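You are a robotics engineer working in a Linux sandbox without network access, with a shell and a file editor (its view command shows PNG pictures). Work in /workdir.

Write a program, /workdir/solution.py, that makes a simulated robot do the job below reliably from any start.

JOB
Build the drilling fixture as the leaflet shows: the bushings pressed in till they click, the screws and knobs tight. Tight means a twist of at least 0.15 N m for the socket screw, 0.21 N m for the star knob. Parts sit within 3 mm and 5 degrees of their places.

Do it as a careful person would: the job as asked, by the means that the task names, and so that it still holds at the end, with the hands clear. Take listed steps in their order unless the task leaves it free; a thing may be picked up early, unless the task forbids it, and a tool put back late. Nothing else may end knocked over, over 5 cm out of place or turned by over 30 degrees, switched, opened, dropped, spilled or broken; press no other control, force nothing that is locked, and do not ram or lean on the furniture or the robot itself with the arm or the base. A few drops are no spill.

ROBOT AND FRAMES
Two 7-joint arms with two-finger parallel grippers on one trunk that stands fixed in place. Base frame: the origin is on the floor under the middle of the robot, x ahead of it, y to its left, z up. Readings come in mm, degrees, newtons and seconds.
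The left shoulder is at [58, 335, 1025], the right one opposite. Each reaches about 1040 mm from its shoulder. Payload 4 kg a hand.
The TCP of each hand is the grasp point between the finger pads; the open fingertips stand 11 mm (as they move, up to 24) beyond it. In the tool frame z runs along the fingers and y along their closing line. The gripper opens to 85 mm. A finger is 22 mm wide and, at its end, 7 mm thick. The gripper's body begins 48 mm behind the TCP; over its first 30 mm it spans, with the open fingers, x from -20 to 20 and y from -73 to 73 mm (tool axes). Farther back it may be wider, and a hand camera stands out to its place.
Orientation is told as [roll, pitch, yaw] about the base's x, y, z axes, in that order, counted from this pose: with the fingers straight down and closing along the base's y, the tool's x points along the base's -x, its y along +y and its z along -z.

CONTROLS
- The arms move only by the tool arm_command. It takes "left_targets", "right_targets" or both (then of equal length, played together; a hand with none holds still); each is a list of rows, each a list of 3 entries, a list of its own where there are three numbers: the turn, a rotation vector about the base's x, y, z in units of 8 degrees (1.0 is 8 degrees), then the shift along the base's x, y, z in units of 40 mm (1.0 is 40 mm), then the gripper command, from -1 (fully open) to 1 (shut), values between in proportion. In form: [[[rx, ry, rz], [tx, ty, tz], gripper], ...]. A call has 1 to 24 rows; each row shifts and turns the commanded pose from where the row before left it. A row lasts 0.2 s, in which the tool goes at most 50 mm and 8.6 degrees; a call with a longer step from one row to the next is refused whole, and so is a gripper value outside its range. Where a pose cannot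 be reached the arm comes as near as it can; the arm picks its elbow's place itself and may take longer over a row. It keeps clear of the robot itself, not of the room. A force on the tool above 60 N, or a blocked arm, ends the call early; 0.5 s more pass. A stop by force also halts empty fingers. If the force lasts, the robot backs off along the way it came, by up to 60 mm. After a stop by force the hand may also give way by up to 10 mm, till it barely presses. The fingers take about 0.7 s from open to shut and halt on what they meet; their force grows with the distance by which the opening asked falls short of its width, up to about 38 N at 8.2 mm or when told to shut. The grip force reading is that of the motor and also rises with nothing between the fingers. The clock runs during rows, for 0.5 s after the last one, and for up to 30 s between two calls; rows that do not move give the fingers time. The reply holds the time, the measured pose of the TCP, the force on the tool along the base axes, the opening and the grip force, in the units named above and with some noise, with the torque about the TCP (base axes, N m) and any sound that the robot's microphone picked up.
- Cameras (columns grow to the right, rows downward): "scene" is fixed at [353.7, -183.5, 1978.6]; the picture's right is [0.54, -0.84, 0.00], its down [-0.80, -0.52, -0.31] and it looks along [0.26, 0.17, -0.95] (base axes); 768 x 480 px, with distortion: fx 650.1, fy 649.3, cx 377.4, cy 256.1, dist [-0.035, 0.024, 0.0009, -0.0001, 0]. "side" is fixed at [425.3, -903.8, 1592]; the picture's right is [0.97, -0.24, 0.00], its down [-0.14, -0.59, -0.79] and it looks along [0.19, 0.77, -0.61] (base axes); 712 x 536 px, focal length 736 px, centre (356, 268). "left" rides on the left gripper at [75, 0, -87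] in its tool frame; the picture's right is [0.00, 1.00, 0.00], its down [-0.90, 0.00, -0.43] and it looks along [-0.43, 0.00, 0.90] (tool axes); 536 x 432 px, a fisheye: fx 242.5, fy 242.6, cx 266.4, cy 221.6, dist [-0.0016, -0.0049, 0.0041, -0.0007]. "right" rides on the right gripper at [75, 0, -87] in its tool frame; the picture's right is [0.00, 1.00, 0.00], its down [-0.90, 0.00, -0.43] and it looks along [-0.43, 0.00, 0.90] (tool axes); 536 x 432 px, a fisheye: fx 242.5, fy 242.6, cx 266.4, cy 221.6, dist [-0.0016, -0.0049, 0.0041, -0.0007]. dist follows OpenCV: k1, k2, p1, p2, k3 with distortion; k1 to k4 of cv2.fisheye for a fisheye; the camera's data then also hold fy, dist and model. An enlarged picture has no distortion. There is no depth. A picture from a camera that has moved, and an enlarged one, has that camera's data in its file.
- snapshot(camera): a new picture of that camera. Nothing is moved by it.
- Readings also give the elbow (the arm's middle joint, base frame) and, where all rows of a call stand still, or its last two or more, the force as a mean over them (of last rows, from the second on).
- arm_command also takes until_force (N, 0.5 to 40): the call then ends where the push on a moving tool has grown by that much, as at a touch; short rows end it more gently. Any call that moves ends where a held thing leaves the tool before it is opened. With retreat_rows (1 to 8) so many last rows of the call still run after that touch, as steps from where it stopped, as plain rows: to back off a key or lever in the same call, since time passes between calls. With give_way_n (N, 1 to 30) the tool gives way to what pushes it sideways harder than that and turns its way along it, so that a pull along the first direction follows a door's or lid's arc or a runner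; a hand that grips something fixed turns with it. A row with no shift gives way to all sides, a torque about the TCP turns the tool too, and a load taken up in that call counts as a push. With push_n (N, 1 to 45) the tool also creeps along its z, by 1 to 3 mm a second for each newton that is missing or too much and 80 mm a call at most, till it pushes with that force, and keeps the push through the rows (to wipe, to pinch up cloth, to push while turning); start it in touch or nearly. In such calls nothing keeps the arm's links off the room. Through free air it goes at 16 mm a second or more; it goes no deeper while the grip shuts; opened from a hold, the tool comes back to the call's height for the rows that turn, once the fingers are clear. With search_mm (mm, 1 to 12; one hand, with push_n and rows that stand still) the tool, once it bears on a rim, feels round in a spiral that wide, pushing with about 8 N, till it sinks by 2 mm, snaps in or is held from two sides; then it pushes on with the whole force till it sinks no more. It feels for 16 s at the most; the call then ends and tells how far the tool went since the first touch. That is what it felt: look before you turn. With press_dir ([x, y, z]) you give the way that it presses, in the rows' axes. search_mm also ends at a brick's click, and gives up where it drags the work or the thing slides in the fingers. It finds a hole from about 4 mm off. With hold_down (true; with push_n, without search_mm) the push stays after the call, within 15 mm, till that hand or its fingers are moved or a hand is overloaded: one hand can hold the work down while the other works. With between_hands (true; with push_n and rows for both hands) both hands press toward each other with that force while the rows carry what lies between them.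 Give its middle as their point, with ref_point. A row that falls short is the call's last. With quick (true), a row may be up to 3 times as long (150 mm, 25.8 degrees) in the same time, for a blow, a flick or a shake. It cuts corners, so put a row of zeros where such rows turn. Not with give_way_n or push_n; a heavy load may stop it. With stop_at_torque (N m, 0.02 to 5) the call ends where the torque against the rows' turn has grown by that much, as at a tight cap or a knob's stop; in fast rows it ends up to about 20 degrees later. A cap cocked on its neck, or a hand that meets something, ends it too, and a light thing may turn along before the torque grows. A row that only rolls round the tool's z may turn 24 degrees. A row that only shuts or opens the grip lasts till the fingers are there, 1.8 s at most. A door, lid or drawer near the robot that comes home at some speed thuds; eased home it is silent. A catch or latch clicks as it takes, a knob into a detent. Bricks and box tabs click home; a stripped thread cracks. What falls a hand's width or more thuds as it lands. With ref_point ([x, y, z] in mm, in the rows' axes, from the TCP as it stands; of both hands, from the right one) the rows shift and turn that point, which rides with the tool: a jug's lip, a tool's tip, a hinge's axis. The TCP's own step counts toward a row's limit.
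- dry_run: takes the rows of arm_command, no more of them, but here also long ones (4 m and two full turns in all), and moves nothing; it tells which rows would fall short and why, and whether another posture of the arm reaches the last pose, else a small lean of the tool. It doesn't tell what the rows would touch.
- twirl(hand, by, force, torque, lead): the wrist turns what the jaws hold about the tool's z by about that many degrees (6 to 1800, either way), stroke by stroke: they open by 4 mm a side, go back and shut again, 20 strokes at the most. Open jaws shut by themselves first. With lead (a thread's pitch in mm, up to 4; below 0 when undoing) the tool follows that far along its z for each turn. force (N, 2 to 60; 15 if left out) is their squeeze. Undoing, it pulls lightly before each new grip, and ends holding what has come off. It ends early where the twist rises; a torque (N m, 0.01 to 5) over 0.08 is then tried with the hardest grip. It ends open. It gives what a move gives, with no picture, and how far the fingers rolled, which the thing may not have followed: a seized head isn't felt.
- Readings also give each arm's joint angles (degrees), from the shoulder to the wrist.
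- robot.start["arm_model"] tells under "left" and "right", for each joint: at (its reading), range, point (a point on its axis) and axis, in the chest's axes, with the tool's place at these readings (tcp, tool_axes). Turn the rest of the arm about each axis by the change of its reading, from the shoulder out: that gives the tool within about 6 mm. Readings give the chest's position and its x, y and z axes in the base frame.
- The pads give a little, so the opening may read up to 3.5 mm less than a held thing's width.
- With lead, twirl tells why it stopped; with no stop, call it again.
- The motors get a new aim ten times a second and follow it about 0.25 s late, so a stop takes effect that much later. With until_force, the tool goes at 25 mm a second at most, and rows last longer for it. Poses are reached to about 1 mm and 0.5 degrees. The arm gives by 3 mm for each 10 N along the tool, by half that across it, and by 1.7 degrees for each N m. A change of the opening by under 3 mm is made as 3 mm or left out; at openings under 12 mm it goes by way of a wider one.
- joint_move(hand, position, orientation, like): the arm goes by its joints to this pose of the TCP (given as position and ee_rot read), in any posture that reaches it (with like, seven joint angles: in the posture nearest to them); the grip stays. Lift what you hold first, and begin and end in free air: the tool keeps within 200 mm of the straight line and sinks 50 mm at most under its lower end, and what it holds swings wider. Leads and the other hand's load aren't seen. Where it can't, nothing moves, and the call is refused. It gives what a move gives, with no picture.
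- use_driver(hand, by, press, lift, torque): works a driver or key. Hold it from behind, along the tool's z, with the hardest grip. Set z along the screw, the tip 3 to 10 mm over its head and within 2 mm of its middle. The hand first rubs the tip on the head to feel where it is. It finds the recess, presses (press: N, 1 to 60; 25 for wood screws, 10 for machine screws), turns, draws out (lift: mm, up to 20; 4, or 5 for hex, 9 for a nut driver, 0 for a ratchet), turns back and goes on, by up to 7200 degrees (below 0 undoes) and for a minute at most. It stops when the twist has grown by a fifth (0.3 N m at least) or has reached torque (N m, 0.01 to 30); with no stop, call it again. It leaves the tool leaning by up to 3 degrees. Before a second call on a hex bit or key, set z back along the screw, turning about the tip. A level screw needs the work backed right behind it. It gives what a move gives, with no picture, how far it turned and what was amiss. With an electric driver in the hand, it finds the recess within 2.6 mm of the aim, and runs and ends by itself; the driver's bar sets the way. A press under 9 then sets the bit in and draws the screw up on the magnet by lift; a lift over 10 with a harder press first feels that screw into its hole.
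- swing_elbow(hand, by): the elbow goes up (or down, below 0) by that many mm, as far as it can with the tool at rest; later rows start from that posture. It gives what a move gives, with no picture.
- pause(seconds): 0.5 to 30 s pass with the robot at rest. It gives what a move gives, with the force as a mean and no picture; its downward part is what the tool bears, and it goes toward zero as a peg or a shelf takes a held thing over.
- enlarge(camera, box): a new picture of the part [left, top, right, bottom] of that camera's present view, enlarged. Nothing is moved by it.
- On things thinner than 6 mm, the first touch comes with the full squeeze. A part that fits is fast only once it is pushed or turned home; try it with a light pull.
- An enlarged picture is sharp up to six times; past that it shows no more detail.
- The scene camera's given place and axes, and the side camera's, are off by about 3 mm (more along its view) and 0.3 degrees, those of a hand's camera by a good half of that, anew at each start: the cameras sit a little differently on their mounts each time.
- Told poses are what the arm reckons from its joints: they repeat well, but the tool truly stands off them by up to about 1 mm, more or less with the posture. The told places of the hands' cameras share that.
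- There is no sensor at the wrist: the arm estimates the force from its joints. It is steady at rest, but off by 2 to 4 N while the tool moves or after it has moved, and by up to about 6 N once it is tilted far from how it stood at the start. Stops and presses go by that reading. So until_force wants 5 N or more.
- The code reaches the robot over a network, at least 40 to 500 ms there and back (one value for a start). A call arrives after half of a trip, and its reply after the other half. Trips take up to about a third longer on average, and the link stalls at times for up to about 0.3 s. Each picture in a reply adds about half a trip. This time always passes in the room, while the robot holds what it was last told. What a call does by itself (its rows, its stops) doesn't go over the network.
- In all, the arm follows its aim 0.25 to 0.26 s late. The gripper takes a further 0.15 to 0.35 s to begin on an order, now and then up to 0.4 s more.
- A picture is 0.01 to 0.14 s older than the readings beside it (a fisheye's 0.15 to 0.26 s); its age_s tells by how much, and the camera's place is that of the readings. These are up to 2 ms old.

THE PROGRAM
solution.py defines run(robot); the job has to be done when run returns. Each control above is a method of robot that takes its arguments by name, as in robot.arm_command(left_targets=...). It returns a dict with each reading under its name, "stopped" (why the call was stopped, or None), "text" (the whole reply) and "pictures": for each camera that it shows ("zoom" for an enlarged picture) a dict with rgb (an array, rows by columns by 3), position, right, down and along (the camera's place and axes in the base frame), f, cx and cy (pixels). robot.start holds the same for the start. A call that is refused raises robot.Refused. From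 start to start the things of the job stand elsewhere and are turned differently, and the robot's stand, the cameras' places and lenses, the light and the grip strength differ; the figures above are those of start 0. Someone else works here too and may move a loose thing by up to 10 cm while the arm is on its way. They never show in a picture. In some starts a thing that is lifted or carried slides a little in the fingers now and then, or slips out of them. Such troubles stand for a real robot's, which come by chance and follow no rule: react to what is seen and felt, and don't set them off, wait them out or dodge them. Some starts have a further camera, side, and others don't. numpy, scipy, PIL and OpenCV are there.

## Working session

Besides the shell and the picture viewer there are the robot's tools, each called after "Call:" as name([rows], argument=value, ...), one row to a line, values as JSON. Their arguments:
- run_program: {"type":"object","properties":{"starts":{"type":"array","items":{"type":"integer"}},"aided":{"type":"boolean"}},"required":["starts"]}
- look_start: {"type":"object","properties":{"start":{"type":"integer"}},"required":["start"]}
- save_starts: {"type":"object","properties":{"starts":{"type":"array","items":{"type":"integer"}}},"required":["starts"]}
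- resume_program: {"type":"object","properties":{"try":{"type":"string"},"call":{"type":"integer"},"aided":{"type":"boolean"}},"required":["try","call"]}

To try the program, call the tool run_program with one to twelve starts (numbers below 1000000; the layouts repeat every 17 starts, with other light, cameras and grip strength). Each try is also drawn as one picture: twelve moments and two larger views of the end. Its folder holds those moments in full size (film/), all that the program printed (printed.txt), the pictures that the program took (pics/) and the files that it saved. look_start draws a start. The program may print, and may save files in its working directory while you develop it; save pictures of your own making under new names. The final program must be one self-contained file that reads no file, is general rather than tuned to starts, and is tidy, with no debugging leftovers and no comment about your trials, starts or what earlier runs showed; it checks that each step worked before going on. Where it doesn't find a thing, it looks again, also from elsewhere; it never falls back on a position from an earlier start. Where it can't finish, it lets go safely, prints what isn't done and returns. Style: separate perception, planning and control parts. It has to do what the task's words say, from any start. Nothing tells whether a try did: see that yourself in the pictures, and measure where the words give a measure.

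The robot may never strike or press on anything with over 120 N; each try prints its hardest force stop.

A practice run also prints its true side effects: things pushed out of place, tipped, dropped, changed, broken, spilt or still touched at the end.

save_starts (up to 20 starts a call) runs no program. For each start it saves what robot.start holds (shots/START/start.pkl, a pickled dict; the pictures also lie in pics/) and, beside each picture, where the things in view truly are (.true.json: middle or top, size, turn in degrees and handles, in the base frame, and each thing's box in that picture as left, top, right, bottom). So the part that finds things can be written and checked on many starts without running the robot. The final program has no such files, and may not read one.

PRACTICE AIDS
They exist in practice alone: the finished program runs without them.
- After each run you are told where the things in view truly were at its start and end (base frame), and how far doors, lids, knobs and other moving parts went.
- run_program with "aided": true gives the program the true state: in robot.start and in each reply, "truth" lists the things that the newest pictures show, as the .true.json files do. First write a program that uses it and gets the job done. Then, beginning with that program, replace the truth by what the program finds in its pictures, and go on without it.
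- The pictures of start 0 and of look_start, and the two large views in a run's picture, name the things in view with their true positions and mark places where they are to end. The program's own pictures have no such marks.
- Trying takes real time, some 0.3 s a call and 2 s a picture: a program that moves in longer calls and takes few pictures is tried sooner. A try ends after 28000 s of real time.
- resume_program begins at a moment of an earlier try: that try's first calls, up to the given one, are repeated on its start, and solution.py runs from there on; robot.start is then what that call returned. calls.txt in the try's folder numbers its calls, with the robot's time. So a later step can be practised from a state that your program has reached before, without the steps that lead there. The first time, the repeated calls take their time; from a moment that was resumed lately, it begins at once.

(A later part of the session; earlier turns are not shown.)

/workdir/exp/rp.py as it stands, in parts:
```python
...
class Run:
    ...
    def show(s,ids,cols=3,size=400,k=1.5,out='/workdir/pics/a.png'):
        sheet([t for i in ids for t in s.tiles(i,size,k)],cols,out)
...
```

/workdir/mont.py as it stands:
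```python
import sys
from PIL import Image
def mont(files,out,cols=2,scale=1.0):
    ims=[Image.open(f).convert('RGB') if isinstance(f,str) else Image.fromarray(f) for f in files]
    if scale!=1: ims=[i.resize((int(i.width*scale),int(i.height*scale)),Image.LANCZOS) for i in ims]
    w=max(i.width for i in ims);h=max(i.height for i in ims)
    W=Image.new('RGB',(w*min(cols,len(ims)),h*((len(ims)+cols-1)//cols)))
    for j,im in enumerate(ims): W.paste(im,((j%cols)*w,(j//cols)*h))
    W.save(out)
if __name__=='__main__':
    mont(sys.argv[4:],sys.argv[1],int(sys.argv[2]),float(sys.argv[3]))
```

```bash
cd /workdir; cat src/g_job.py; cat exp/dev_tail.py; cat exp/rp.py; cat L; cat ed.py; cat build.sh
```

```text
class Job:
    def __init__(self, robot):
        self.rig, self.world = Rig(robot), World()
        self.lookout = Lookout(self.rig, self.world)
        self.parts = {}
        self.finished = set()
        self.base_home = None

    @property
    def base(self):
        return self.world.the(BASE).pose

    def build(self):
        self.lookout.get_bearings()
        self.mount(BRIDGE_SEAT)
        for seat in SCREW_SEATS:
            self.mount(seat)
        self.persist(self.draw_base_near, 5)
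        for seat in SCREW_SEATS:
            self.persist(partial(self.tighten, seat))
        for seat in BUSHING_SEATS:
            self.mount(seat)
            self.persist(partial(self.press, seat))
        self.mount(FENCE_SEAT)
        for seat in KNOB_SEATS:
            self.mount(seat)
            self.persist(partial(self.tighten, seat))
        self.mount(PIN_SEAT)
        self.persist(partial(self.press, PIN_SEAT))

    def persist(self, step, attempts=3):
        """Repeats a step until it tells that it is done; the last of so many setbacks is passed on."""
        for _ in range(attempts + 6):
            try:
                if step():
                    return
            except Setback as setback:
                print(f"Setback: {setback}.")
                attempts -= 1
                self.let_go()
                if attempts == 0:
                    raise
                with suppress(Setback):
                    self.lookout.review_base()
        raise Setback("a step leads nowhere")

    def let_go(self):
        """Lays down what the hands hold and takes them off the work."""
        for hand in self.rig.hands:
            thing = hand.load
            if thing is not None and hand.holds_something():
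                with suppress(Setback):
                    hand.partner.retire(self.world)
                    self.lay_down(hand, plan_put_aside(hand.arm, thing, hand.grasp, self.world))
            self.world.forget(thing)
            hand.load = None
            with suppress(Setback):
                if hand.opening == 0:
                    hand.set_opening(hand.gap + 12)
                if hand_room(hand.pose, hand.gap, self.world) < 25:
                    hand.rise()

    def mount(self, seat):
        tried = []
        self.persist(partial(self.advance, seat, tried), 7)

    def advance(self, seat, tried):
        """Takes a part to its seat or, failing that, to a better place; tells whether it is seated."""
        self.lookout.review()
        if not self.world.loose(seat.kind):
            self.lookout.search(seat.kind)
        goal = seat.pose(self.base, seat.release)
        thing = max(self.world.loose(seat.kind), key=lambda t: t.middle @ self.base[:3, 1] * seat.place[1])
        hand, transfer = self.fetch(thing, goal, tried)
        if transfer.fitting:
            self.insert(hand, seat, transfer.put)
        else:
            self.lay_down(hand, transfer.put)
        return transfer.fitting

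    def fetch(self, thing, goal, tried, keep_free=()):
        """Measures a part, plans its next transfer and picks it up."""
        arm = plan_transfer(thing, goal, self.world, self.rig.arms, keep_free, tried).arm
        self.lookout.clear_view()
        self.lookout.measure(thing, self.rig.hand_of(arm) if arm else self.lookout.nearest_hand(thing.middle))
        transfer = plan_transfer(thing, goal, self.world, self.rig.arms, keep_free, tried)
        if transfer.arm is None:
            if not thing.kind.small and not keep_free:
                self.persist(self.draw_base_near)
                self.push(thing, free_run(thing, self.world))
            raise Setback(f"the fingers cannot get at the {thing.kind.name}")
        hand, grasp = self.rig.hand_of(transfer.arm), transfer.grasp
        tried.append(transfer.pick)
        hand.partner.retire(self.world)
        hand.set_opening(grasp.opening)
        hand.travel(shifted(transfer.pick, HOVER * UP), self.world)
        thing.pose = self.lookout.confirm(thing, hand) @ transfer.pick @ inverse(grasp.tool)
        self.take_hold(hand, thing.pose @ grasp.tool, apply(thing.pose, thing.kind.shape.corners)[:, 2].max())
        if not 0.5 * grasp.width < hand.gap < grasp.opening - 1:
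            raise Setback(f"the fingers missed the {thing.kind.name}")
        hand.load, hand.grasp = thing, replace(grasp, tool=inverse(thing.pose) @ hand.pose)
        hand.rise()
        return hand, transfer

    @staticmethod
    def reach_down(hand, tool, top):
        """Lowers the open fingers past the top of a thing to a pose."""
        tips = apply(tool, [(x, 0, tip_reach(hand.gap)) for x in (-11, 11)])
        above = shifted(tool, np.clip(top + 3 - tips[:, 2].min(), 0, HOVER) * UP)
        if hand.creep(above, 5):
            hand.trim(above, apply(above, 20 * UP))
            hand.creep(tool)
        if pose_gap(hand.pose, tool)[0] > 2.5:
            raise Setback("the fingers met something on their way down")

    def take_hold(self, hand, tool, top):
        self.reach_down(hand, tool, top)
        hand.set_opening(0)

    def lay_down(self, hand, tool):
        if tool is None:
            raise Setback("there is no room to lay a part down")
        thing = hand.load
        hand.travel(shifted(tool, HOVER * UP), self.world)
        if hand.creep(shifted(tool, 15 * UP), 5):
            hand.creep(shifted(tool, -1.2 * UP))
        hand.set_opening(hand.gap + 9)
        thing.pose = self.world.without(thing).settle(thing.kind, thing.pose)
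        hand.rise()

    def insert(self, hand, seat, tool):
        """Brings the held part over its seat, lines it up under the eyes of both hands and lets it in."""
        thing, lookout = hand.load, self.lookout
        hand.travel(shifted(tool, (seat.entry + 18 - seat.release) * UP), self.world)
        lookout.post_watcher(hand, seat.pose(self.base, seat.entry)[:3, 3])
        for aside in (0 * EX, 0 * EX, *(0.9 * bearing(azimuth, 90) for azimuth in (0, 180, 90, 270))):
            base = lookout.base_seen_by(hand)
            agreed = base @ inverse(lookout.base_seen_by(hand.partner))
            self.line_up(hand, seat, shifted(base, aside), agreed)
            hand.creep(shifted(hand.pose, (seat.pose(base, seat.release) - thing.pose)[2, 3] * UP), 1.5, 11)
            height = (thing.pose - seat.pose(base))[2, 3]
            if height < max(seat.release + 2, seat.entry - 5 if seat.kind.small else 0):
                break
            hand.rise(seat.entry + 6 - height)
        else:
            raise Setback(f"the {seat.name} does not go in")
        hand.set_opening(hand.gap + 9)
        hand.rise(30)
        thing.pose = shifted(thing.pose, (min(seat.rest, height) - height) * UP)
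        over = lookout.seated(seat, thing, lookout.pair_of_views(thing, hand, agreed), base)
        if over is None:
            self.world.forget(thing)
            raise Setback(f"the {seat.name} is not in its seat")
        thing.pose, thing.built_in = seat.pose(self.base) @ over, True
        self.parts[seat] = thing
        if seat.rest == 0:
            self.finished.add(seat)

    def line_up(self, hand, seat, base, agreed):
        """Moves the held part until both cameras show it just over its seat."""
        thing = hand.load
        ends = np.outer((1, -1), EY * (0 if seat.kind.small else 90)) + thing.kind.shape.corners[:, 2].min() * UP
        for _ in range(5):
            self.lookout.measure_load(hand, agreed)
            wanted = upright_like(thing.pose, seat.pose(base, seat.entry + 4), seat.kind)
            miss = apply(thing.pose, ends) - apply(wanted, ends)
            if np.linalg.norm(miss * (1, 1, 0.4), axis=1).max() < 0.65 and pose_gap(thing.pose, wanted)[1] < 1.5:
                return
            tool = wanted @ hand.grasp.tool
            lowest = shifted(tool, (seat.release - seat.entry - 4) * UP)
            if np.isinf(hand.arm.strain(tool)) or hand_room(lowest, hand.gap, self.world.without(thing)) < -1:
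                raise Setback(f"the {seat.name} sits badly in the fingers")
            hand.glide(shifted(tool, max(miss[:, 2].min() - 3, 0) * UP), 8)
            hand.trim(tool, apply(wanted, ends))
        raise Setback(f"the {seat.name} does not keep still in the fingers")

    def draw_base_near(self):
        """Slides the base to where the upright hands reach all of it, after clearing the way."""
        self.lookout.review()
        if self.base_home is None:
            self.base_home = self.base
        return self.slide_base(plan_work_place(self.world, self.rig.arms), 12)

    def put_base_back(self):
        self.lookout.review()
        return self.slide_base(self.base_home, 2.5)

    def slide_base(self, goal, tolerance):
        """Moves a part out of the base's way or else the base by its bridge; tells whether it was there."""
        if mismatch(BASE, self.base, goal) < tolerance:
            return True
        swept = [Thing(BASE, pose) for pose in line(self.base, goal, 50)]
        for thing in [t for kind in PARTS for t in self.world.loose(kind)]:
            if room(apply(thing.pose, thing.kind.shape.points), World(swept)) < 8:
                hand, transfer = self.fetch(thing, None, [], swept)
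                self.lay_down(hand, transfer.put)
                return False
        bridge = self.parts.get(BRIDGE_SEAT)
        if bridge is None:
            self.push(self.world.the(BASE), (goal - self.base)[0, 3] * self.base[:3, 0])
            return True
        transfer = plan_slide(bridge, goal @ inverse(self.base), self.world, self.rig.arms)
        if transfer.arm is None:
            raise Setback("the fingers cannot get at the bridge")
        hand = self.rig.hand_of(transfer.arm)
        hand.set_opening(transfer.grasp.opening)
        hand.travel(shifted(transfer.pick, HOVER * UP), self.world)
        self.take_hold(hand, transfer.pick, bridge.pose[2, 3] + 26)
        start = hand.pose
        hand.creep(transfer.put, 5, 22)
        self.world.move_base(levelled(hand.pose @ inverse(start) @ self.base))
        hand.set_opening(transfer.grasp.opening + 4)
        hand.rise()
        return False

    def push(self, thing, shift):
        plan = plan_push(thing, shift, self.world, self.rig.arms) if length(shift) > 3 else None
        if plan is None:
            raise Setback(f"the {thing.kind.name} cannot be pushed along")
        arm, start, end = plan
        hand = self.rig.hand_of(arm)
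        hand.partner.retire(self.world)
        hand.set_opening(0)
        hand.travel(shifted(start, HOVER * UP), self.world)
        if hand.creep(start, 4):
            hand.creep(end, 4, 20)
            thing.pose = shifted(thing.pose, shift + (hand.pose - end)[:3, 3] * (1, 1, 0))
            hand.glide(shifted(hand.pose, -4 * unit(shift)))
        hand.rise()

    def hover_over(self, seat, opening):
        """Brings a hand upright over a seated part; gives the hand and the part's pose as it sees it."""
        thing = self.parts[seat]
        arm = min(self.rig.arms, key=lambda a: length(a.shoulder - thing.middle))
        hand = self.rig.hand_of(arm)
        hand.partner.retire(self.world)
        hand.set_opening(opening)
        hand.travel(arm.aimed(seat.pose(self.base, seat.kind.shape.corners[:, 2].max() + 58)[:3, 3], -UP, 0), self.world)
        base = self.lookout.base_seen_by(hand)
        self.lookout.note_base(base)
        over = self.lookout.seated(seat, thing, [hand.camera.look_at(thing)], base)
        if over is None:
            raise Setback(f"the {seat.name} is not in its seat")
        thing.pose = seat.pose(self.base) @ over
        return hand, seat.pose(base) @ over, over[2, 3]

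    def press(self, seat):
        """Presses a bushing till it clicks, or the pin till it is down; tells whether it is home."""
        hand, pose, height = self.hover_over(seat, 0)
        if height < 0.8 and (seat in self.finished or seat.kind is PIN):
            self.finished.add(seat)
            return True
        top = apply(pose, seat.kind.shape.corners[:, 2].max() * UP)
        touching = hand.arm.aimed(top + tip_reach(0) * UP, -UP, 0)
        hand.glide(shifted(touching, 5 * UP), 10)
        clicks = self.rig.clicks
        hand.creep(shifted(touching, -(height + 5) * UP), 1.5)
        for force in (25, 45, 45):
            if self.rig.clicks == clicks:
                hand.follow([hand.pose] * 10, push_n=force)
        for _ in range(4):
            if self.rig.clicks == clicks and hand.reading("contact_force")[2] < 53:
                hand.follow([shifted(hand.pose, -1.2 * UP)] * 3)
        hand.rise()
        if self.rig.clicks > clicks:
            self.finished.add(seat)
        elif seat.kind is not PIN:
            raise Setback(f"the {seat.name} has not clicked")
        return False

    def tighten(self, seat):
        """Turns a screw or a knob down its thread; tells whether it is down and has borne its twist."""
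        thread = THREADS[seat.kind]
        hand, pose, height = self.hover_over(seat, seat.kind.shape.size[0] + 9)
        if height < 2.5 and seat in self.finished:
            return True
        self.finished.discard(seat)
        top = apply(pose, seat.kind.shape.corners[:, 2].max() * UP)
        tool = pose_of(top + (tip_reach(thread.width) - thread.depth) * UP, levelled(pose)[:3, :3] @ FINGERS_DOWN)
        tool = min((turned(tool, turn(spin * UP)) for spin in range(0, 360, 60)), key=lambda t: abs(hand.arm.twist(t)))
        hand.glide(shifted(tool, 25 * UP))
        self.reach_down(hand, tool, top[2])
        for _ in range(4):
            if hand.twirl(by=1200, force=30, lead=thread.pitch, torque=0.33):
                break
        if seat.kind is SCREW:
            hand.twirl(by=200, force=60, torque=0.4)
        twists = [0, 0]
        while len(twists) < 13 and twists[-2] < thread.tight + 0.03:
            twists = sorted(twists + [hand.twist_borne(6 if seat.kind is SCREW else 3)])
        hand.rise()
        if twists[-2] < thread.tight:
            raise Setback(f"the {seat.name} bears only {twists[-2]:.2f} N m")
        print(f"The {seat.name} bears {twists[-2]:.2f} N m.")
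        self.finished.add(seat)
        return False

    def finish(self):
        if self.base_home is not None:
            try:
                self.persist(self.put_base_back)
            except Setback:
                print("Not done: the base is not back in its place.")
        with suppress(Setback):
            self.lookout.clear_view()
        undone = [seat.name for seat in SEATS if seat not in self.finished]
        print(f"Not done: {', '.join(undone)}." if undone else "The drilling fixture is built.")


def run(robot):
    job = Job(robot)
    try:
        job.build()
    except Setback as setback:
        print(f"Giving up: {setback}.")
        job.let_go()
    job.finish()


# ---- development wrapper (not part of the final program) ----
import builtins, pickle, time, traceback
np.set_printoptions(precision=2, suppress=True, linewidth=200)
_LOG = open('log.txt', 'w'); _REC = []; _ST = {'n': 0, 't': 0, 'depth': 0, 'truth': {}}
def log(*a): builtins.print('[%d %.0fs]' % (_ST['n'], _ST['t']), *a, file=_LOG, flush=True)
def print(*a): log('PRINT', *a); builtins.print('[%d]' % _ST['n'], str(' '.join(map(str, a)))[:160])
def _p(p): return '%s t%.1f y%.1f' % (p[:3, 3].round(1), angle_between(p[:3, 2], UP), np.degrees(np.arctan2(p[1, 0], p[0, 0])))
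_do = Rig.do
def _do2(self, control, **a):
    _ST['n'] += 1
    try: r = _do(self, control, **a)
    except Setback as e: log('  REFUSED', e); raise
    _ST['t'] = r.get('t', _ST['t'])
    h = a.get('hand') or ('left' if 'left_targets' in a else 'right')
    ex = {k: str(v)[:200] for k, v in r.items() if not k.startswith(('left_', 'right_', 'chest', 'left joints', 'right joints', 'stopped in')) and k not in ('text', 't', 'truth', 'pictures', 'stopped', 'arm_model')}
    if control == 'enlarge': _ST['truth'] = r.get('truth')
    elif control == 'pause': pass
    elif control == 'dry_run':
        if any('fall short' in k for k in r): log('  DRY', ex)
    else:
        o = {k: v for k, v in a.items() if 'targets' not in k and k not in ('hand', 'position', 'orientation', 'like')}
        log('   .', control[:5], h[0], len(a.get(h + '_targets', [])), o or '', r[h + '_position'], r[h + '_ee_rot'], 'F', r[h + '_contact_force'], 'T', r[h + '_torque'], 'g', r[h + '_finger_gap'], 'q', np.round(r[h + '_joint angles']).astype(int), ('STOP ' + str(r['stopped'])[:90]) if r['stopped'] else '', ex or '')
    return r
Rig.do = _do2
_vi = View.__init__
def _vi2(self, picture, camera, focus, hands=()):
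    _vi(self, picture, camera, focus, hands); self.n, self.focus, self.truth = _ST['n'], focus, _ST['truth']
    self.meta = {k: picture[k] for k in ('f', 'cx', 'cy')}
View.__init__ = _vi2
def _enc(x):
    if isinstance(x, View): return ('view', x.n, x.meta, x.camera.copy(), x.focus, _enc(x.hands), x.truth)
    if isinstance(x, Kind): return ('kind', x.name, round(2 * x.shape.solids[0].bounds[0][1]))
    if isinstance(x, Thing): return ('thing', _enc(x.kind), x.pose.copy(), x.built_in)
    if isinstance(x, World): return ('world', _enc(x.things))
    if isinstance(x, Arm): return ('arm', x.name)
    if isinstance(x, Transfer): return None
    if isinstance(x, (list, tuple)): return [_enc(e) for e in x]
    return x
def _wrap(name, show):
    f = globals()[name]
    def g(*a):
        e = _enc(a) if _ST['depth'] == 0 else None
        _ST['depth'] += 1; t = time.process_time()
        try: r = f(*a)
        finally: _ST['depth'] -= 1
        if _ST['depth'] == 0:
            _REC.append((name, _ST['n'], e, _enc(r))); s = show(a, r)
            if s: log('  #%d' % (len(_REC) - 1), name, s, '(%.1fs)' % (time.process_time() - t))
        return r
    globals()[name] = g
def _d(k, a, b): return 'd%s a%.1f' % (apply(b, k.shape.middle) - apply(a, k.shape.middle), pose_gap(a, b)[1])
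_wrap('fit', lambda a, r: a[0].name + ' ' + _p(r) + ' ' + _d(a[0], a[1], r))
_wrap('refit', lambda a, r: '%s %.2f %s %s' % (a[0].name, r[0], _p(r[1]), _d(a[0], a[1], r[1])))
_wrap('credit', lambda a, r: '%s %.2f' % (a[0].name, r))
_wrap('agreement', lambda a, r: '%s %.2f' % (a[0].name, r))
_wrap('find', lambda a, r: '%s %s %s' % (a[0].name, np.array([s for s, _ in r[:3]]), _p(r[0][1])) if r and r[0][0] > .35 else '')
_wrap('plan_transfer', lambda a, r: 'NONE' if r.arm is None else '%s %s c%.1f fit=%d exact=%d w%.1f/%.1f pick %s put %s' % (a[0].kind.name, r.arm.name, r.cost, r.fitting, r.grasp.exact, r.grasp.width, r.grasp.opening, _p(r.pick), _p(r.put)))
_wrap('plan_route', lambda a, r: 'NONE' if r is None else '')
_wrap('solve_mount', lambda a, r: '%s %s base %s' % (r[0][:3, 3], turn_vector(r[0][:3, :3]), _p(r[1])))
def _trace(cls, *names):
    for name in names:
        def g(self, *a, f=getattr(cls, name), name=name):
            log('>>', name, *[getattr(x, 'name', None) or x.kind.name for x in a if isinstance(x, (Seat, Thing, Hand, Kind))])
            r = f(self, *a)
            if name == 'seated': log('  SEATED', a[0].name, None if r is None else _p(r))
            return r
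        setattr(cls, name, g)
_trace(Job, 'advance', 'fetch', 'lay_down', 'insert', 'slide_base', 'press', 'tighten', 'let_go', 'push')
_tb = Hand.twist_borne
def _tb2(self, a): r = _tb(self, a); log('  TWIST %.2f' % r); return r
Hand.twist_borne = _tb2
_STATES = {}
_pe0 = Job.persist
def _pe1(self, step, *a):
    def step2():
        _STATES[_ST['n']] = dict(things=_enc(self.world.things), err=[c.error for c in (self.rig.overhead, *(h.camera for h in self.rig.hands))], opening=[h.opening for h in self.rig.hands],
            parts={SEATS.index(s): self.world.things.index(t) for s, t in self.parts.items()}, finished=[SEATS.index(s) for s in self.finished], home=self.base_home)
        pickle.dump(_STATES, open('states.pkl', 'wb')); log('STATE')
        return step()
    return _pe0(self, step2, *a)
Job.persist = _pe1
_trace(Lookout, 'calibrate', 'review', 'search', 'measure', 'confirm', 'measure_load', 'seated')
_run = run
def run(robot):
    t = time.time()
    try: _run(robot)
    except Exception: print('CRASH'); log(traceback.format_exc()); builtins.print(traceback.format_exc()[-700:])
    pickle.dump(_REC, open('rec.pkl', 'wb')); print('real %.0f cpu %.0f sim %.0f' % (time.time() - t, time.process_time(), _ST['t']))
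"""Replay helpers: R=Run('011_start4'); name,args,res=R[i]; R.show([i,...])"""
exec(open('/workdir/exp/off.py').read())
import os
KINDS={k.name:k for k in list(globals().values()) if isinstance(k,Kind)}
class Run:
    def __init__(s,d):
        s.d='/workdir/runs/'+d; s.rec=pickle.load(open(s.d+'/rec.pkl','rb'))
        ns=[int(l.split()[0]) for l in open(s.d+'/calls.txt') if l.split()[3].startswith('enlarge') and 'refus' not in l]
        fs=sorted(glob.glob(s.d+'/pics/*_zoom.png'),key=lambda f:int(os.path.basename(f).split('_')[0]))
        s.files=dict(zip(ns,fs)); s.arms={n:Arm(n,[0,0,1024.7]) for n in('left','right')}
        if len(ns)!=len(fs): print('pics',len(ns),len(fs))
    def dec(s,x):
        if isinstance(x,tuple) and x and isinstance(x[0],str):
            if x[0]=='view':
                f=f'{s.d}/v{x[1]}.jpg'; rgb=cv2.imread(s.files.get(x[1],f) if not os.path.exists(f) else f)[...,::-1].copy()
                v=View(dict(x[2],rgb=rgb),x[3],x[4],s.dec(x[5]));v.rgb=rgb;v.truth=x[6];v.n=x[1];return v
            if x[0]=='kind': return gripper(x[2]) if x[1]=='hand' else KINDS[x[1]]
            if x[0]=='thing': return Thing(s.dec(x[1]),x[2],x[3])
            if x[0]=='world': return World(s.dec(x[1]))
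            if x[0]=='arm': return s.arms[x[1]]
        if isinstance(x,list): return [s.dec(e) for e in x]
        return x
    def __getitem__(s,i):
        name,n,a,r=s.rec[i]; return name,s.dec(a),s.dec(r)
    def tiles(s,i,size=400,k=1.5):
        name,a,r=s[i];kind=a[0]
        if name=='find': views,pose,others=[a[1]],r[0][1] if r else None,a[2].things
        elif name in('credit','agreement'): views,pose,others=a[2],a[1],a[3] if len(a)>3 else ()
        elif name=='fit': views,pose,others=a[2],r,a[5] if len(a)>5 else ()
        elif name=='refit': views,pose,others=a[2],r[1],a[4] if len(a)>4 else ()
        if pose is None: return [label(cv2.resize(v.rgb,(size,size)),f'#{i}') for v in views]
        return [label(draw(v,[(kind,pose)],others,(apply(pose,kind.shape.middle),kind.shape.radius*(k if kind.small else 1)),size),f'#{i} {name}') for v in views]
    def show(s,ids,cols=3,size=400,k=1.5,out='/workdir/pics/a.png'):
        sheet([t for i in ids for t in s.tiles(i,size,k)],cols,out)
def sheet(T,cols=3,out='/workdir/pics/a.png'):
    cols=min(cols,len(T));T=T+[T[0]*0]*(-len(T)%cols)
    cv2.imwrite(out,np.vstack([np.hstack(T[i:i+cols]) for i in range(0,len(T),cols)])[...,::-1])
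def P(p): return '%s t%.1f y%.1f' % (p[:3, 3].round(1), angle_between(p[:3, 2], UP), np.degrees(np.arctan2(p[1, 0], p[0, 0])))
#!/bin/bash
# L run from to [all]: log lines without / with moves
awk -F'[[ ]' -v a=$2 -v b=$3 '$2>=a && $2<=b' /workdir/runs/$1/log.txt | if [ -z "$4" ]; then grep -vE '^\S+ \S+    \. arm_c [^S]*$'; else cat; fi | sed -E "s/ T \[[^]]*\]//; s/ \([0-9.]+s\)$//; s/\{'by[^}]*\}//; s/ +/ /g; s/\{'until_force': ([0-9]+)\}/uf\1/; s/ [0-9]+s\]/]/" | cut -c1-${W:-210}
def sub(f,a,b,n=1):
    import glob
    f=glob.glob('/workdir/src/'+f+'_*.py')[0] if len(f)==1 else f
    s=open(f).read(); assert s.count(a)>=1,('missing',f,a[:60]); assert n==0 or s.count(a)==n,('count',s.count(a),a[:60]); open(f,'w').write(s.replace(a,b))
def between(f,a,z,b):
    import glob
    f=glob.glob('/workdir/src/'+f+'_*.py')[0] if len(f)==1 else f
    s=open(f).read(); i=s.index(a); j=s.index(z,i+1) if z else len(s); open(f,'w').write(s[:i]+b+s[j:])
#!/bin/bash
# ./build.sh -> final; ./build.sh dev [extra files] -> with the logging wrapper
cd /workdir; cat src/[a-z]_*.py > solution.py
if [ "$1" = dev ]; then shift; cat exp/dev_tail.py "$@" >> solution.py; fi
python3 -m py_compile solution.py && wc -l solution.py; python3 -m pyflakes solution.py 2>/dev/null
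```

```bash
cd /workdir; export OMP_NUM_THREADS=1; cat exp/off.py; ./L 015_start6 825 850; ls runs | tail -30; ls runs/015_start0 runs/015_start6
```

```text
import sys,pickle,glob,time; sys.path.insert(0,'/workdir')
for f in sorted(glob.glob('/workdir/src/[a-d]_*.py')): exec(compile(open(f).read(),f,'exec'))
from mont import mont
np.set_printoptions(precision=2,suppress=True,linewidth=200)
R0=np.diag([-1.,1,-1])
STARTS=(0,1,3,5,6,7,8,10,12,14,15,16)
def load(d):
    S=pickle.load(open(f'/workdir/runs/{d}/shots.pkl','rb'))
    for s in S:
        if s['rgb'].ndim<3: s['rgb']=cv2.imdecode(s['rgb'],1)
    return S
def tool(s,h=None):
    h=h or s['cam'];st=s['state'];return pose_of(st[h+'_position'],Rotation.from_euler('xyz',st[h+'_ee_rot'],degrees=True).as_matrix()@R0)
def cam(s):
    return pose_of(s['position'],Rotation.from_matrix(np.stack([s['right'],s['down'],s['along']],1)).as_matrix())
def view(s,focus,C=None):
    if 'dist' in s:
        K=np.array([[s['f'],0,s['cx']-.5],[0,s['fy'],s['cy']-.5],[0,0,1]]);K2=K.copy();K2[1,1]=s['f'];s=dict(s,rgb=cv2.undistort(s['rgb'],K,s['dist'],None,K2))
    hands=[Thing(gripper(round(s['state'][h+'_finger_gap'])),tool(s,h)) for h in('left','right')]
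    v=View(s,cam(s) if C is None else C,np.array(focus,float),hands);v.rgb=s['rgb'];return v
def draw(v,items,others=(),crop=None,size=300):
    k=2 if crop is None else 1
    im=(v.rgb if hasattr(v,'rgb') else (v.image*255).astype(np.uint8)).copy();o=np.zeros(2);k=1
    if crop is not None:
        c=v.project(np.array(crop[0],float));r=crop[1]*v.scale;k=size/2/r;o=c-r
        im=cv2.warpAffine(im,np.array([[k,0,-o[0]*k],[0,k,-o[1]*k]]),(size,size),flags=cv2.INTER_CUBIC)
    for kind,pose in items:
        for u in (Outline(kind,pose,v,others,250).pixels-o)*k: cv2.circle(im,(int(u[0]*16),int(u[1]*16)),10,(255,0,255),-1,cv2.LINE_AA,4)
    return im
def label(im,t): cv2.putText(im,t,(3,14),0,.45,(0,255,255),1,cv2.LINE_AA);return im
TN={'bushing bridge':BRIDGE,'fixture fence':FENCE,'stop pin':PIN,'socket screw':SCREW,'star knob':KNOB,'red drill bushing':RED,'yellow drill bushing':YELLOW,'green drill bushing':GREEN}
def setup(st):
    S=load(f'009_start{st}');TR=S[0]['truth'];Y=[t for t in TR if 'red' in t['name']][0]['centre'][1]+195
    w=World();w.add(BENCH,pose_of([715,Y,740]));w.add(BOARD,pose_of([715,Y,749]));Bt=pose_of([725,Y,749]);w.add(BASE,Bt)
    t=[t for x in S for t in x['truth'] or [] if 'fixture leaflet' in t['name']][0]
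    w.add(LEAFLET,pose_of([*t['centre'][:2],740],turn([0,0,t['yaw']+90]))@pose_of([-96.5,0,0]))
    sb=[s for s in S if s['tag']=='base'][0];vb=view(sb,Bt[:3,3])
    B=find(BASE,vb,World(w.things[:1]),Bt[:3,3],30)[0][1];B=fit(BASE,B,[vb],spread((5,5,15),.01,2),5)
    return S,TR,Y,w,Bt@inverse(B)@vb.camera
[825] #607 find star knob [0.97 0.44 0.37] [710.7 367. 740. ] t0.2 y54.4
[825] #608 fit star knob [711. 366.8 740.1] t1.0 y54.6 d[-0.32 1.76 -0.59] a1.0
[825] #609 fit star knob [711. 366.8 740.1] t1.0 y54.6 d[ 0.16 -0.01 0.04] a1.1
[825] #610 fit star knob [710.6 354.2 749.9] t54.2 y177.0 d[0.98 2.58 1.78] a10.8
[825] #611 credit star knob 0.94
[825] #612 credit star knob 0.94
[825] #613 credit star knob 0.36
[825] #614 refit star knob 0.94 [710.9 366.9 740.1] t0.7 y54.6 d[-0.03 0.03 -0.01] a0.3
[825] #615 fit parts board [714.6 -50.3 749.6] t0.0 y-0.0 d[0. 0. 0.] a0.0
[825] #616 plan_transfer star knob left c0.1 fit=1 exact=1 w31.1/40.1 pick [708.1 367.2 774.5] t170.0 y-5.4 put [674. 15.4 832. ] t170.0 y-33.1
[828] >> confirm star knob left
[830] #618 fit star knob [711. 367.1 740.6] t0.0 y54.3 d[0.1 0.15 0. ] a0.2
[830] #619 credit star knob 1.00
[837] >> insert left left knob
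[844] #622 fit base [623.4 -52. 750. ] t0.1 y-3.3 d[0.75 1.38 0.38] a0.2
[844] #623 agreement base 0.81
[845] #624 fit base [622.9 -53.7 749.5] t0.0 y-3.1 d[ 0.18 -0.33 -0.12] a0.1
[845] #625 agreement base 0.66
[845] >> measure_load left
[847] #626 refit star knob 0.24 [676.4 13.3 822.9] t0.7 y146.4 d[ 0.85 0.55 -0.04] a0.7
[847] PRINT Setback: the star knob cannot be made out in the fingers.
[847] >> let_go
[850] >> lay_down left
009_start1
009_start10
009_start12
009_start14
009_start15
009_start16
009_start3
009_start5
009_start6
009_start7
009_start8
010_start2
010_start4
010_start9
011_start11
011_start2
011_start4
012_start4
013_start4
014_start4
015_start0
015_start1
015_start10
015_start11
015_start13
015_start14
015_start2
015_start4
015_start6
015_start7
runs/015_start0:
log.txt
pics
printed.txt
solution.py
states.pkl

runs/015_start6:
calls.txt
film
film.png
log.txt
pics
printed.txt
rec.pkl
solution.py
states.pkl
```

```bash
cd /workdir; export OMP_NUM_THREADS=1; grep -n "refit star knob" runs/015_start{4,6,10,14,1}/log.txt | cut -c1-150; cat > /tmp/a.py <<'E'
exec(open('/workdir/exp/rp.py').read())
R=Run('015_start6')
R.show([626],2,600,2.2)
E
python3 /tmp/a.py
```

```text
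runs/015_start4/log.txt:941:[748 1840s]   #534 refit star knob 0.94 [813.3 297.8 740. ] t0.8 y29.0 d[ 0.01 -0.   -0.03] a0.1 (0.1s)
runs/015_start4/log.txt:963:[768 1875s]   #546 refit star knob 0.59 [707.8 -81.2 823.1] t0.9 y150.0 d[-0.39 -0.88  0.07] a1.0 (0.9s)
runs/015_start4/log.txt:967:[773 1884s]   #547 refit star knob 0.31 [708.7 -80.9 811. ] t0.6 y150.1 d[-0.1  -0.08  0.5 ] a0.3 (0.9s)
runs/015_start4/log.txt:1004:[809 1947s]   #578 refit star knob 0.98 [589.9 160.  749. ] t1.4 y30.6 d[-0.02 -0.    0.01] a0.2 (0.1s)
runs/015_start4/log.txt:1034:[837 1992s]   #590 refit star knob 0.55 [709.8 -80.9 822.8] t0.2 y-164.9 d[-0.51 -0.02 -1.21] a0.5 (0.8s)
runs/015_start4/log.txt:1038:[842 2000s]   #591 refit star knob 0.86 [709.4 -80.8 809.4] t0.3 y-164.9 d[ 0.19 -0.04  0.1 ] a0.1 (0.1s)
runs/015_start4/log.txt:1043:[848 2009s]   #592 refit star knob 0.82 [709.2 -80.6 796.1] t1.0 y-165.1 d[ 0.28 -0.02 -1.26] a1.0 (0.5s)
runs/015_start4/log.txt:1054:[857 2027s]   #597 refit star knob 0.97 [709.5 -80.7 796.1] t0.1 y-164.8 d[-0.05  0.01 -0.17] a0.4 (0.1s)
runs/015_start4/log.txt:1083:[880 2255s]   #601 refit star knob 0.99 [708.8 -81.2 788.6] t0.1 y-177.7 d[-0.01  0.02 -7.77] a12.8 (0.1s)
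runs/015_start4/log.txt:1108:[896 2286s]   #618 refit star knob 0.93 [744.8 156.1 749. ] t1.4 y2.9 d[ 0.03 -0.1  -0.03] a1.0 (0.1s)
runs/015_start4/log.txt:1160:[947 2384s]   #656 refit star knob 0.98 [590.7 159.4 749.2] t1.6 y29.7 d[-0.01  0.    0.  ] a0.1 (0.1s)
runs/015_start4/log.txt:1181:[966 2420s]   #668 refit star knob 0.26 [ 706.4 -221.   822.5] t0.7 y-165.0 d[-0.22 -0.98 -0.39] a0.7 (1.0s)
runs/015_start4/log.txt:1219:[1004 2490s]   #698 refit star knob 0.90 [ 590.9 -425.1  748.8] t0.9 y0.0 d[-0.04  0.04  0.02] a0.3 (0.1s)
runs/015_start4/log.txt:1240:[1023 2522s]   #710 refit star knob 0.46 [ 708.6 -222.   823.3] t0.7 y-164.9 d[ 0.75 -0.74 -0.34] a0.6 (1.0s)
runs/015_start4/log.txt:1246:[1030 2533s]   #711 refit star knob 0.57 [ 708.7 -221.5  809.9] t0.6 y-164.9 d[-0.05  0.26  0.32] a0.4 (1.1s)
runs/015_start4/log.txt:1251:[1036 2544s]   #712 refit star knob 0.84 [ 708.6 -221.4  796.7] t0.1 y-165.1 d[ 0.02  0.03 -0.87] a0.2 (0.1s)
runs/015_start4/log.txt:1262:[1045 2560s]   #717 refit star knob 0.93 [ 708.5 -221.3  796.6] t0.2 y-165.1 d[-0.12  0.22  0.03] a0.2 (0.1s)
runs/015_start4/log.txt:1287:[1064 2783s]   #721 refit star knob 0.96 [ 707.7 -221.9  788.8] t0.1 y178.1 d[-0.11  0.09 -7.59] a16.8 (0.1s)
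runs/015_start6/log.txt:1039:[825 1828s]   #614 refit star knob 0.94 [710.9 366.9 740.1] t0.7 y54.6 d[-0.03  0.03 -0.01] a0.3 (0.1s)
runs/015_start6/log.txt:1063:[847 1863s]   #626 refit star knob 0.24 [676.4  13.3 822.9] t0.7 y146.4 d[ 0.85  0.55 -0.04] a0.7 (0.8s)
runs/015_start6/log.txt:1102:[883 1922s]   #656 refit star knob 0.98 [855.3 292.7 748.7] t1.1 y34.6 d[-0.01 -0.03 -0.01] a0.4 (0.1s)
runs/015_start6/log.txt:1132:[911 1962s]   #668 refit star knob 0.41 [675.3  14.6 825.6] t4.4 y146.7 d[ 0.53  0.3  -0.01] a4.7 (0.9s)
runs/015_start6/log.txt:1169:[945 2012s]   #698 refit star knob 0.50 [590.  260.4 748.6] t0.9 y1.7 d[0.   0.02 0.04] a0.1 (0.8s)
runs/015_start6/log.txt:1196:[969 2042s]   #724 refit star knob 0.57 [589.6 260.5 748.7] t0.4 y0.2 d[-0.36  0.09  0.09] a2.6 (0.8s)
runs/015_start6/log.txt:1230:[998 2079s]   #755 refit star knob 0.61 [590.5 260.3 749.6] t1.9 y0.4 d[-0.01  0.02  0.07] a0.2 (0.8s)
runs/015_start6/log.txt:1264:[1027 2114s]   #786 refit star knob 0.48 [588.6 260.5 749.4] t3.5 y0.1 d[-0.71  0.06  0.11] a5.8 (0.9s)
runs/015_start6/log.txt:1300:[1072 2190s]   #823 refit star knob 0.56 [590.  259.8 748.8] t1.7 y0.2 d[-0.    0.    0.01] a0.0 (0.8s)
runs/015_start6/log.txt:1321:[1091 2222s]   #835 refit star knob 0.52 [675.4  14.1 823.2] t2.1 y146.0 d[-0.8   0.66  0.16] a2.3 (1.0s)
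runs/015_start6/log.txt:1330:[1101 2234s]   #836 refit star knob 0.48 [677.9  15.4 809.5] t1.2 y145.1 d[ 0.21 -0.05  0.1 ] a1.4 (1.0s)
runs/015_start6/log.txt:1338:[1108 2244s]   #841 refit star knob 0.49 [673.6  17.2 809.9] t15.0 y147.0 d[-1.4   0.4  -3.09] a14.3 (0.9s)
runs/015_start6/log.txt:1343:[1114 2252s]   #842 refit star knob 0.37 [680.7  13.2 813. ] t13.8 y147.3 d[0.79 0.22 2.84] a14.3 (0.8s)
runs/015_start6/log.txt:1379:[1145 2316s]   #870 refit star knob 0.75 [624.2  95.5 775.6] t178.1 y33.2 d[-0.01  0.02  0.01] a0.2 (1.0s)
runs/015_start6/log.txt:1411:[1164 2374s]   #892 refit star knob 0.76 [624.   95.3 774.8] t178.2 y33.2 d[ 0.01 -0.02 -0.  ] a0.3 (1.0s)
runs/015_start6/log.txt:1442:[1182 2419s]   #914 refit star knob 0.77 [623.6  95.7 774.9] t177.9 y33.4 d[-0.12  0.12 -0.1 ] a1.5 (1.0s)
runs/015_start10/log.txt:948:[763 2201s]   #505 refit star knob 0.94 [833.6 258.3 739.9] t0.7 y4.7 d[-0.01  0.01 -0.  ] a0.1 (0.1s)
runs/015_start10/log.txt:974:[787 2246s]   #517 refit star knob 0.78 [705.5 -82.1 824. ] t1.1 y147.8 d[0.38 0.52 0.48] a1.1 (1.0s)
runs/015_start10/log.txt:987:[801 2268s]   #518 refit star knob 0.78 [705.7 -80.7 810.5] t0.4 y148.1 d[-0.17 -0.18  0.35] a0.4 (1.0s)
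runs/015_start10/log.txt:991:[806 2276s]   #519 refit star knob 0.89 [706.2 -80.7 809.5] t0.3 y148.3 d[-0.35  0.07 -0.51] a0.4 (0.1s)
runs/015_start10/log.txt:996:[812 2287s]   #520 refit star knob 0.90 [706.5 -80.4 797.2] t0.2 y148.1 d[-0.05 -0.05 -1.1 ] a0.3 (0.1s)
runs/015_start10/log.txt:1007:[821 2310s]   #525 refit star knob 0.95 [705.1 -82.4 796.8] t0.2 y148.4 d[-0.17  0.18  0.57] a0.4 (0.1s)
runs/015_start10/log.txt:1035:[843 2537s]   #529 refit star knob 0.95 [704.9 -82.4 789.5] t0.2 y133.0 d[-0.14  0.11 -6.57] a15.4 (0.1s)
runs/015_start10/log.txt:1060:[859 2573s]   #546 refit star knob 0.83 [893.5 -23.6 748.8] t63.7 y89.0 d[-0.02  0.04 -0.02] a0.3 (0.1s)
runs/015_start10/log.txt:1104:[893 2645s]   #569 refit star knob 0.78 [ 578.7 -422.   759. ] t64.9 y61.0 d[-0.01 -0.   -0.04] a0.2 (0.9s)
runs/015_start10/log.txt:1126:[913 2686s]   #581 refit star knob 0.92 [ 702.4 -222.8  824.1] t1.0 y163.6 d[-0.41 -0.76  0.1 ] a1.2 (0.1s)
runs/015_start10/log.txt:1131:[919 2696s]   #582 refit star knob 0.90 [ 702.4 -222.9  809.1] t0.6 y163.6 d[ 0.14 -0.59  0.13] a0.7 (0.1s)
runs/015_start10/log.txt:1142:[931 2711s]   #583 refit star knob 0.93 [ 702.2 -222.   808.6] t1.0 y163.7 d[-0.09  0.12 -0.21] a0.6 (0.1s)
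runs/015_start10/log.txt:1147:[937 2722s]   #584 refit star knob 0.95 [ 701.8 -222.2  796.2] t0.7 y164.2 d[ 0.11  0.16 -1.1 ] a0.9 (0.1s)
runs/015_start10/log.txt:1158:[946 2740s]   #589 refit star knob 0.97 [ 702.  -222.4  796.8] t0.5 y164.7 d[-0.08  0.35  0.59] a0.6 (0.0s)
runs/015_start10/log.txt:1186:[968 2972s]   #593 refit star knob 0.98 [ 701.3 -223.   789.2] t0.4 y149.0 d[-0.09  0.3  -7.09] a15.3 (0.1s)
runs/015_start14/log.txt:480:[373 726s]   #346 refit star knob 0.93 [581.9 148.7 749.2] t1.3 y32.5 d[-0.02  0.    0.02] a0.1 (0.1s)
runs/015_start14/log.txt:1365:[1142 2456s]   #731 refit star knob 0.83 [589.7 330.1 748.8] t0.6 y0.1 d[ 0.    0.01 -0.  ] a0.2 (0.1s)
runs/015_start14/log.txt:1388:[1163 2488s]   #743 refit star knob 0.86 [676.6 120.2 822.6] t0.6 y166.7 d[ 0.08 -0.55 -0.22] a1.3 (0.1s)
runs/015_start14/log.txt:1398:[1174 2499s]   #744 refit star knob 0.87 [677.2 120.4 810.2] t0.2 y166.4 d[-0.04  0.11  0.11] a0.6 (0.1s)
runs/015_start14/log.txt:1403:[1180 2507s]   #745 refit star knob 0.81 [677.4 120.2 797. ] t0.4 y165.6 d[-0.03  0.11 -0.21] a0.8 (0.1s)
runs/015_start14/log.txt:1414:[1189 2522s]   #750 refit star knob 0.90 [676.9 120.  796.8] t0.1 y165.4 d[-0.1   0.02  0.4 ] a0.3 (0.1s)
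runs/015_start14/log.txt:1443:[1211 2743s]   #754 refit star knob 0.94 [677.1 120.  789.2] t0.1 y151.1 d[-0.14 -0.05 -7.2 ] a14.3 (0.1s)
runs/015_start14/log.txt:1468:[1227 2768s]   #771 refit star knob 0.72 [520.   70.6 755.8] t90.8 y-86.1 d[0.01 0.02 0.02] a0.1 (0.9s)
runs/015_start14/log.txt:1490:[1247 2802s]   #783 refit star knob 0.88 [678.1 -19.3 822.9] t0.7 y16.2 d[-0.06  0.64  0.31] a0.9 (0.1s)
runs/015_start14/log.txt:1499:[1257 2814s]   #784 refit star knob 0.84 [678.  -19.3 808.9] t1.4 y17.1 d[ 0.27 -0.41 -0.1 ] a1.9 (0.1s)
runs/015_start14/log.txt:1504:[1263 2822s]   #785 refit star knob 0.77 [677.8 -19.3 796.5] t0.9 y12.6 d[-0.16  0.03  0.23] a4.5 (0.5s)
runs/015_start14/log.txt:1516:[1273 2843s]   #790 refit star knob 0.97 [677.1 -20.7 796.2] t0.2 y12.0 d[-0.15  0.06 -0.41] a0.8 (0.0s)
runs/015_start14/log.txt:1543:[1294 3067s]   #794 refit star knob 0.39 [676.1 -21.8 788.4] t0.6 y23.8 d[-0.31  0.41 -7.49] a12.5 (0.4s)
runs/015_start14/log.txt:1558:[1306 3089s]   #800 refit star knob 0.90 [676.2 -21.8 788.2] t1.1 y23.9 d[-0.19  0.42 -7.64] a12.6 (0.4s)
runs/015_start1/log.txt:612:[462 924s]   #433 refit star knob 0.83 [ 615.  -128.4  749.1] t3.0 y11.5 d[0.08 0.02 0.02] a0.4 (0.1s)
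runs/015_start1/log.txt:1247:[973 2376s]   #700 refit star knob 0.97 [590.6  68.2 749.6] t0.9 y-150.1 d[-0.01  0.02 -0.  ] a0.3 (0.1s)
runs/015_start1/log.txt:1270:[994 2411s]   #712 refit star knob 0.87 [708.7 -84.6 822.5] t1.7 y-165.9 d[-0.24 -0.51  0.05] a1.7 (0.1s)
runs/015_start1/log.txt:1274:[999 2418s]   #713 refit star knob 0.86 [709.6 -82.8 809.9] t0.1 y-165.5 d[ 0.26  0.23 -0.18] a0.6 (0.1s)
runs/015_start1/log.txt:1279:[1005 2426s]   #714 refit star knob 0.92 [709.2 -82.9 797. ] t0.3 y-165.4 d[-0.02  0.16 -0.77] a0.3 (0.1s)
runs/015_start1/log.txt:1290:[1014 2441s]   #719 refit star knob 0.95 [709.3 -82.7 796.8] t0.1 y-165.8 d[-0.11 -0.04  0.22] a0.4 (0.0s)
runs/015_start1/log.txt:1322:[1040 2669s]   #723 refit star knob 0.98 [708.9 -82.4 789.3] t0.1 y179.8 d[-0.15  0.07 -7.03] a14.3 (0.0s)
runs/015_start1/log.txt:1347:[1056 2696s]   #740 refit star knob 0.88 [561.5  10.9 749.2] t0.2 y7.5 d[-0.02 -0.01  0.  ] a0.1 (0.1s)
runs/015_start1/log.txt:1369:[1076 2731s]   #752 refit star knob 0.78 [ 707.1 -223.3  824. ] t0.7 y-165.7 d[0.79 0.1  0.25] a0.3 (1.1s)
runs/015_start1/log.txt:1382:[1090 2748s]   #753 refit star knob 0.77 [ 707.2 -221.8  810.1] t0.5 y-165.8 d[-0.59  0.17  0.26] a0.3 (1.0s)
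runs/015_start1/log.txt:1385:[1094 2753s]   #754 refit star knob 0.77 [ 707.5 -223.4  809.9] t0.2 y-166.8 d[ 0.39 -0.49 -0.15] a1.1 (1.0s)
runs/015_start1/log.txt:1390:[1100 2762s]   #755 refit star knob 0.81 [ 707.3 -222.9  797.3] t0.1 y-166.0 d[ 0.03  0.08 -0.82] a0.8 (0.1s)
runs/015_start1/log.txt:1401:[1109 2778s]   #760 refit star knob 0.96 [ 707.1 -222.9  797. ] t0.5 y-165.1 d[-0.09  0.27  0.37] a0.9 (0.1s)
runs/015_start1/log.txt:1436:[1138 3011s]   #764 refit star knob 0.93 [ 706.1 -223.2  789.3] t0.4 y179.5 d[-0.13  0.34 -6.85] a15.1 (0.1s)
```

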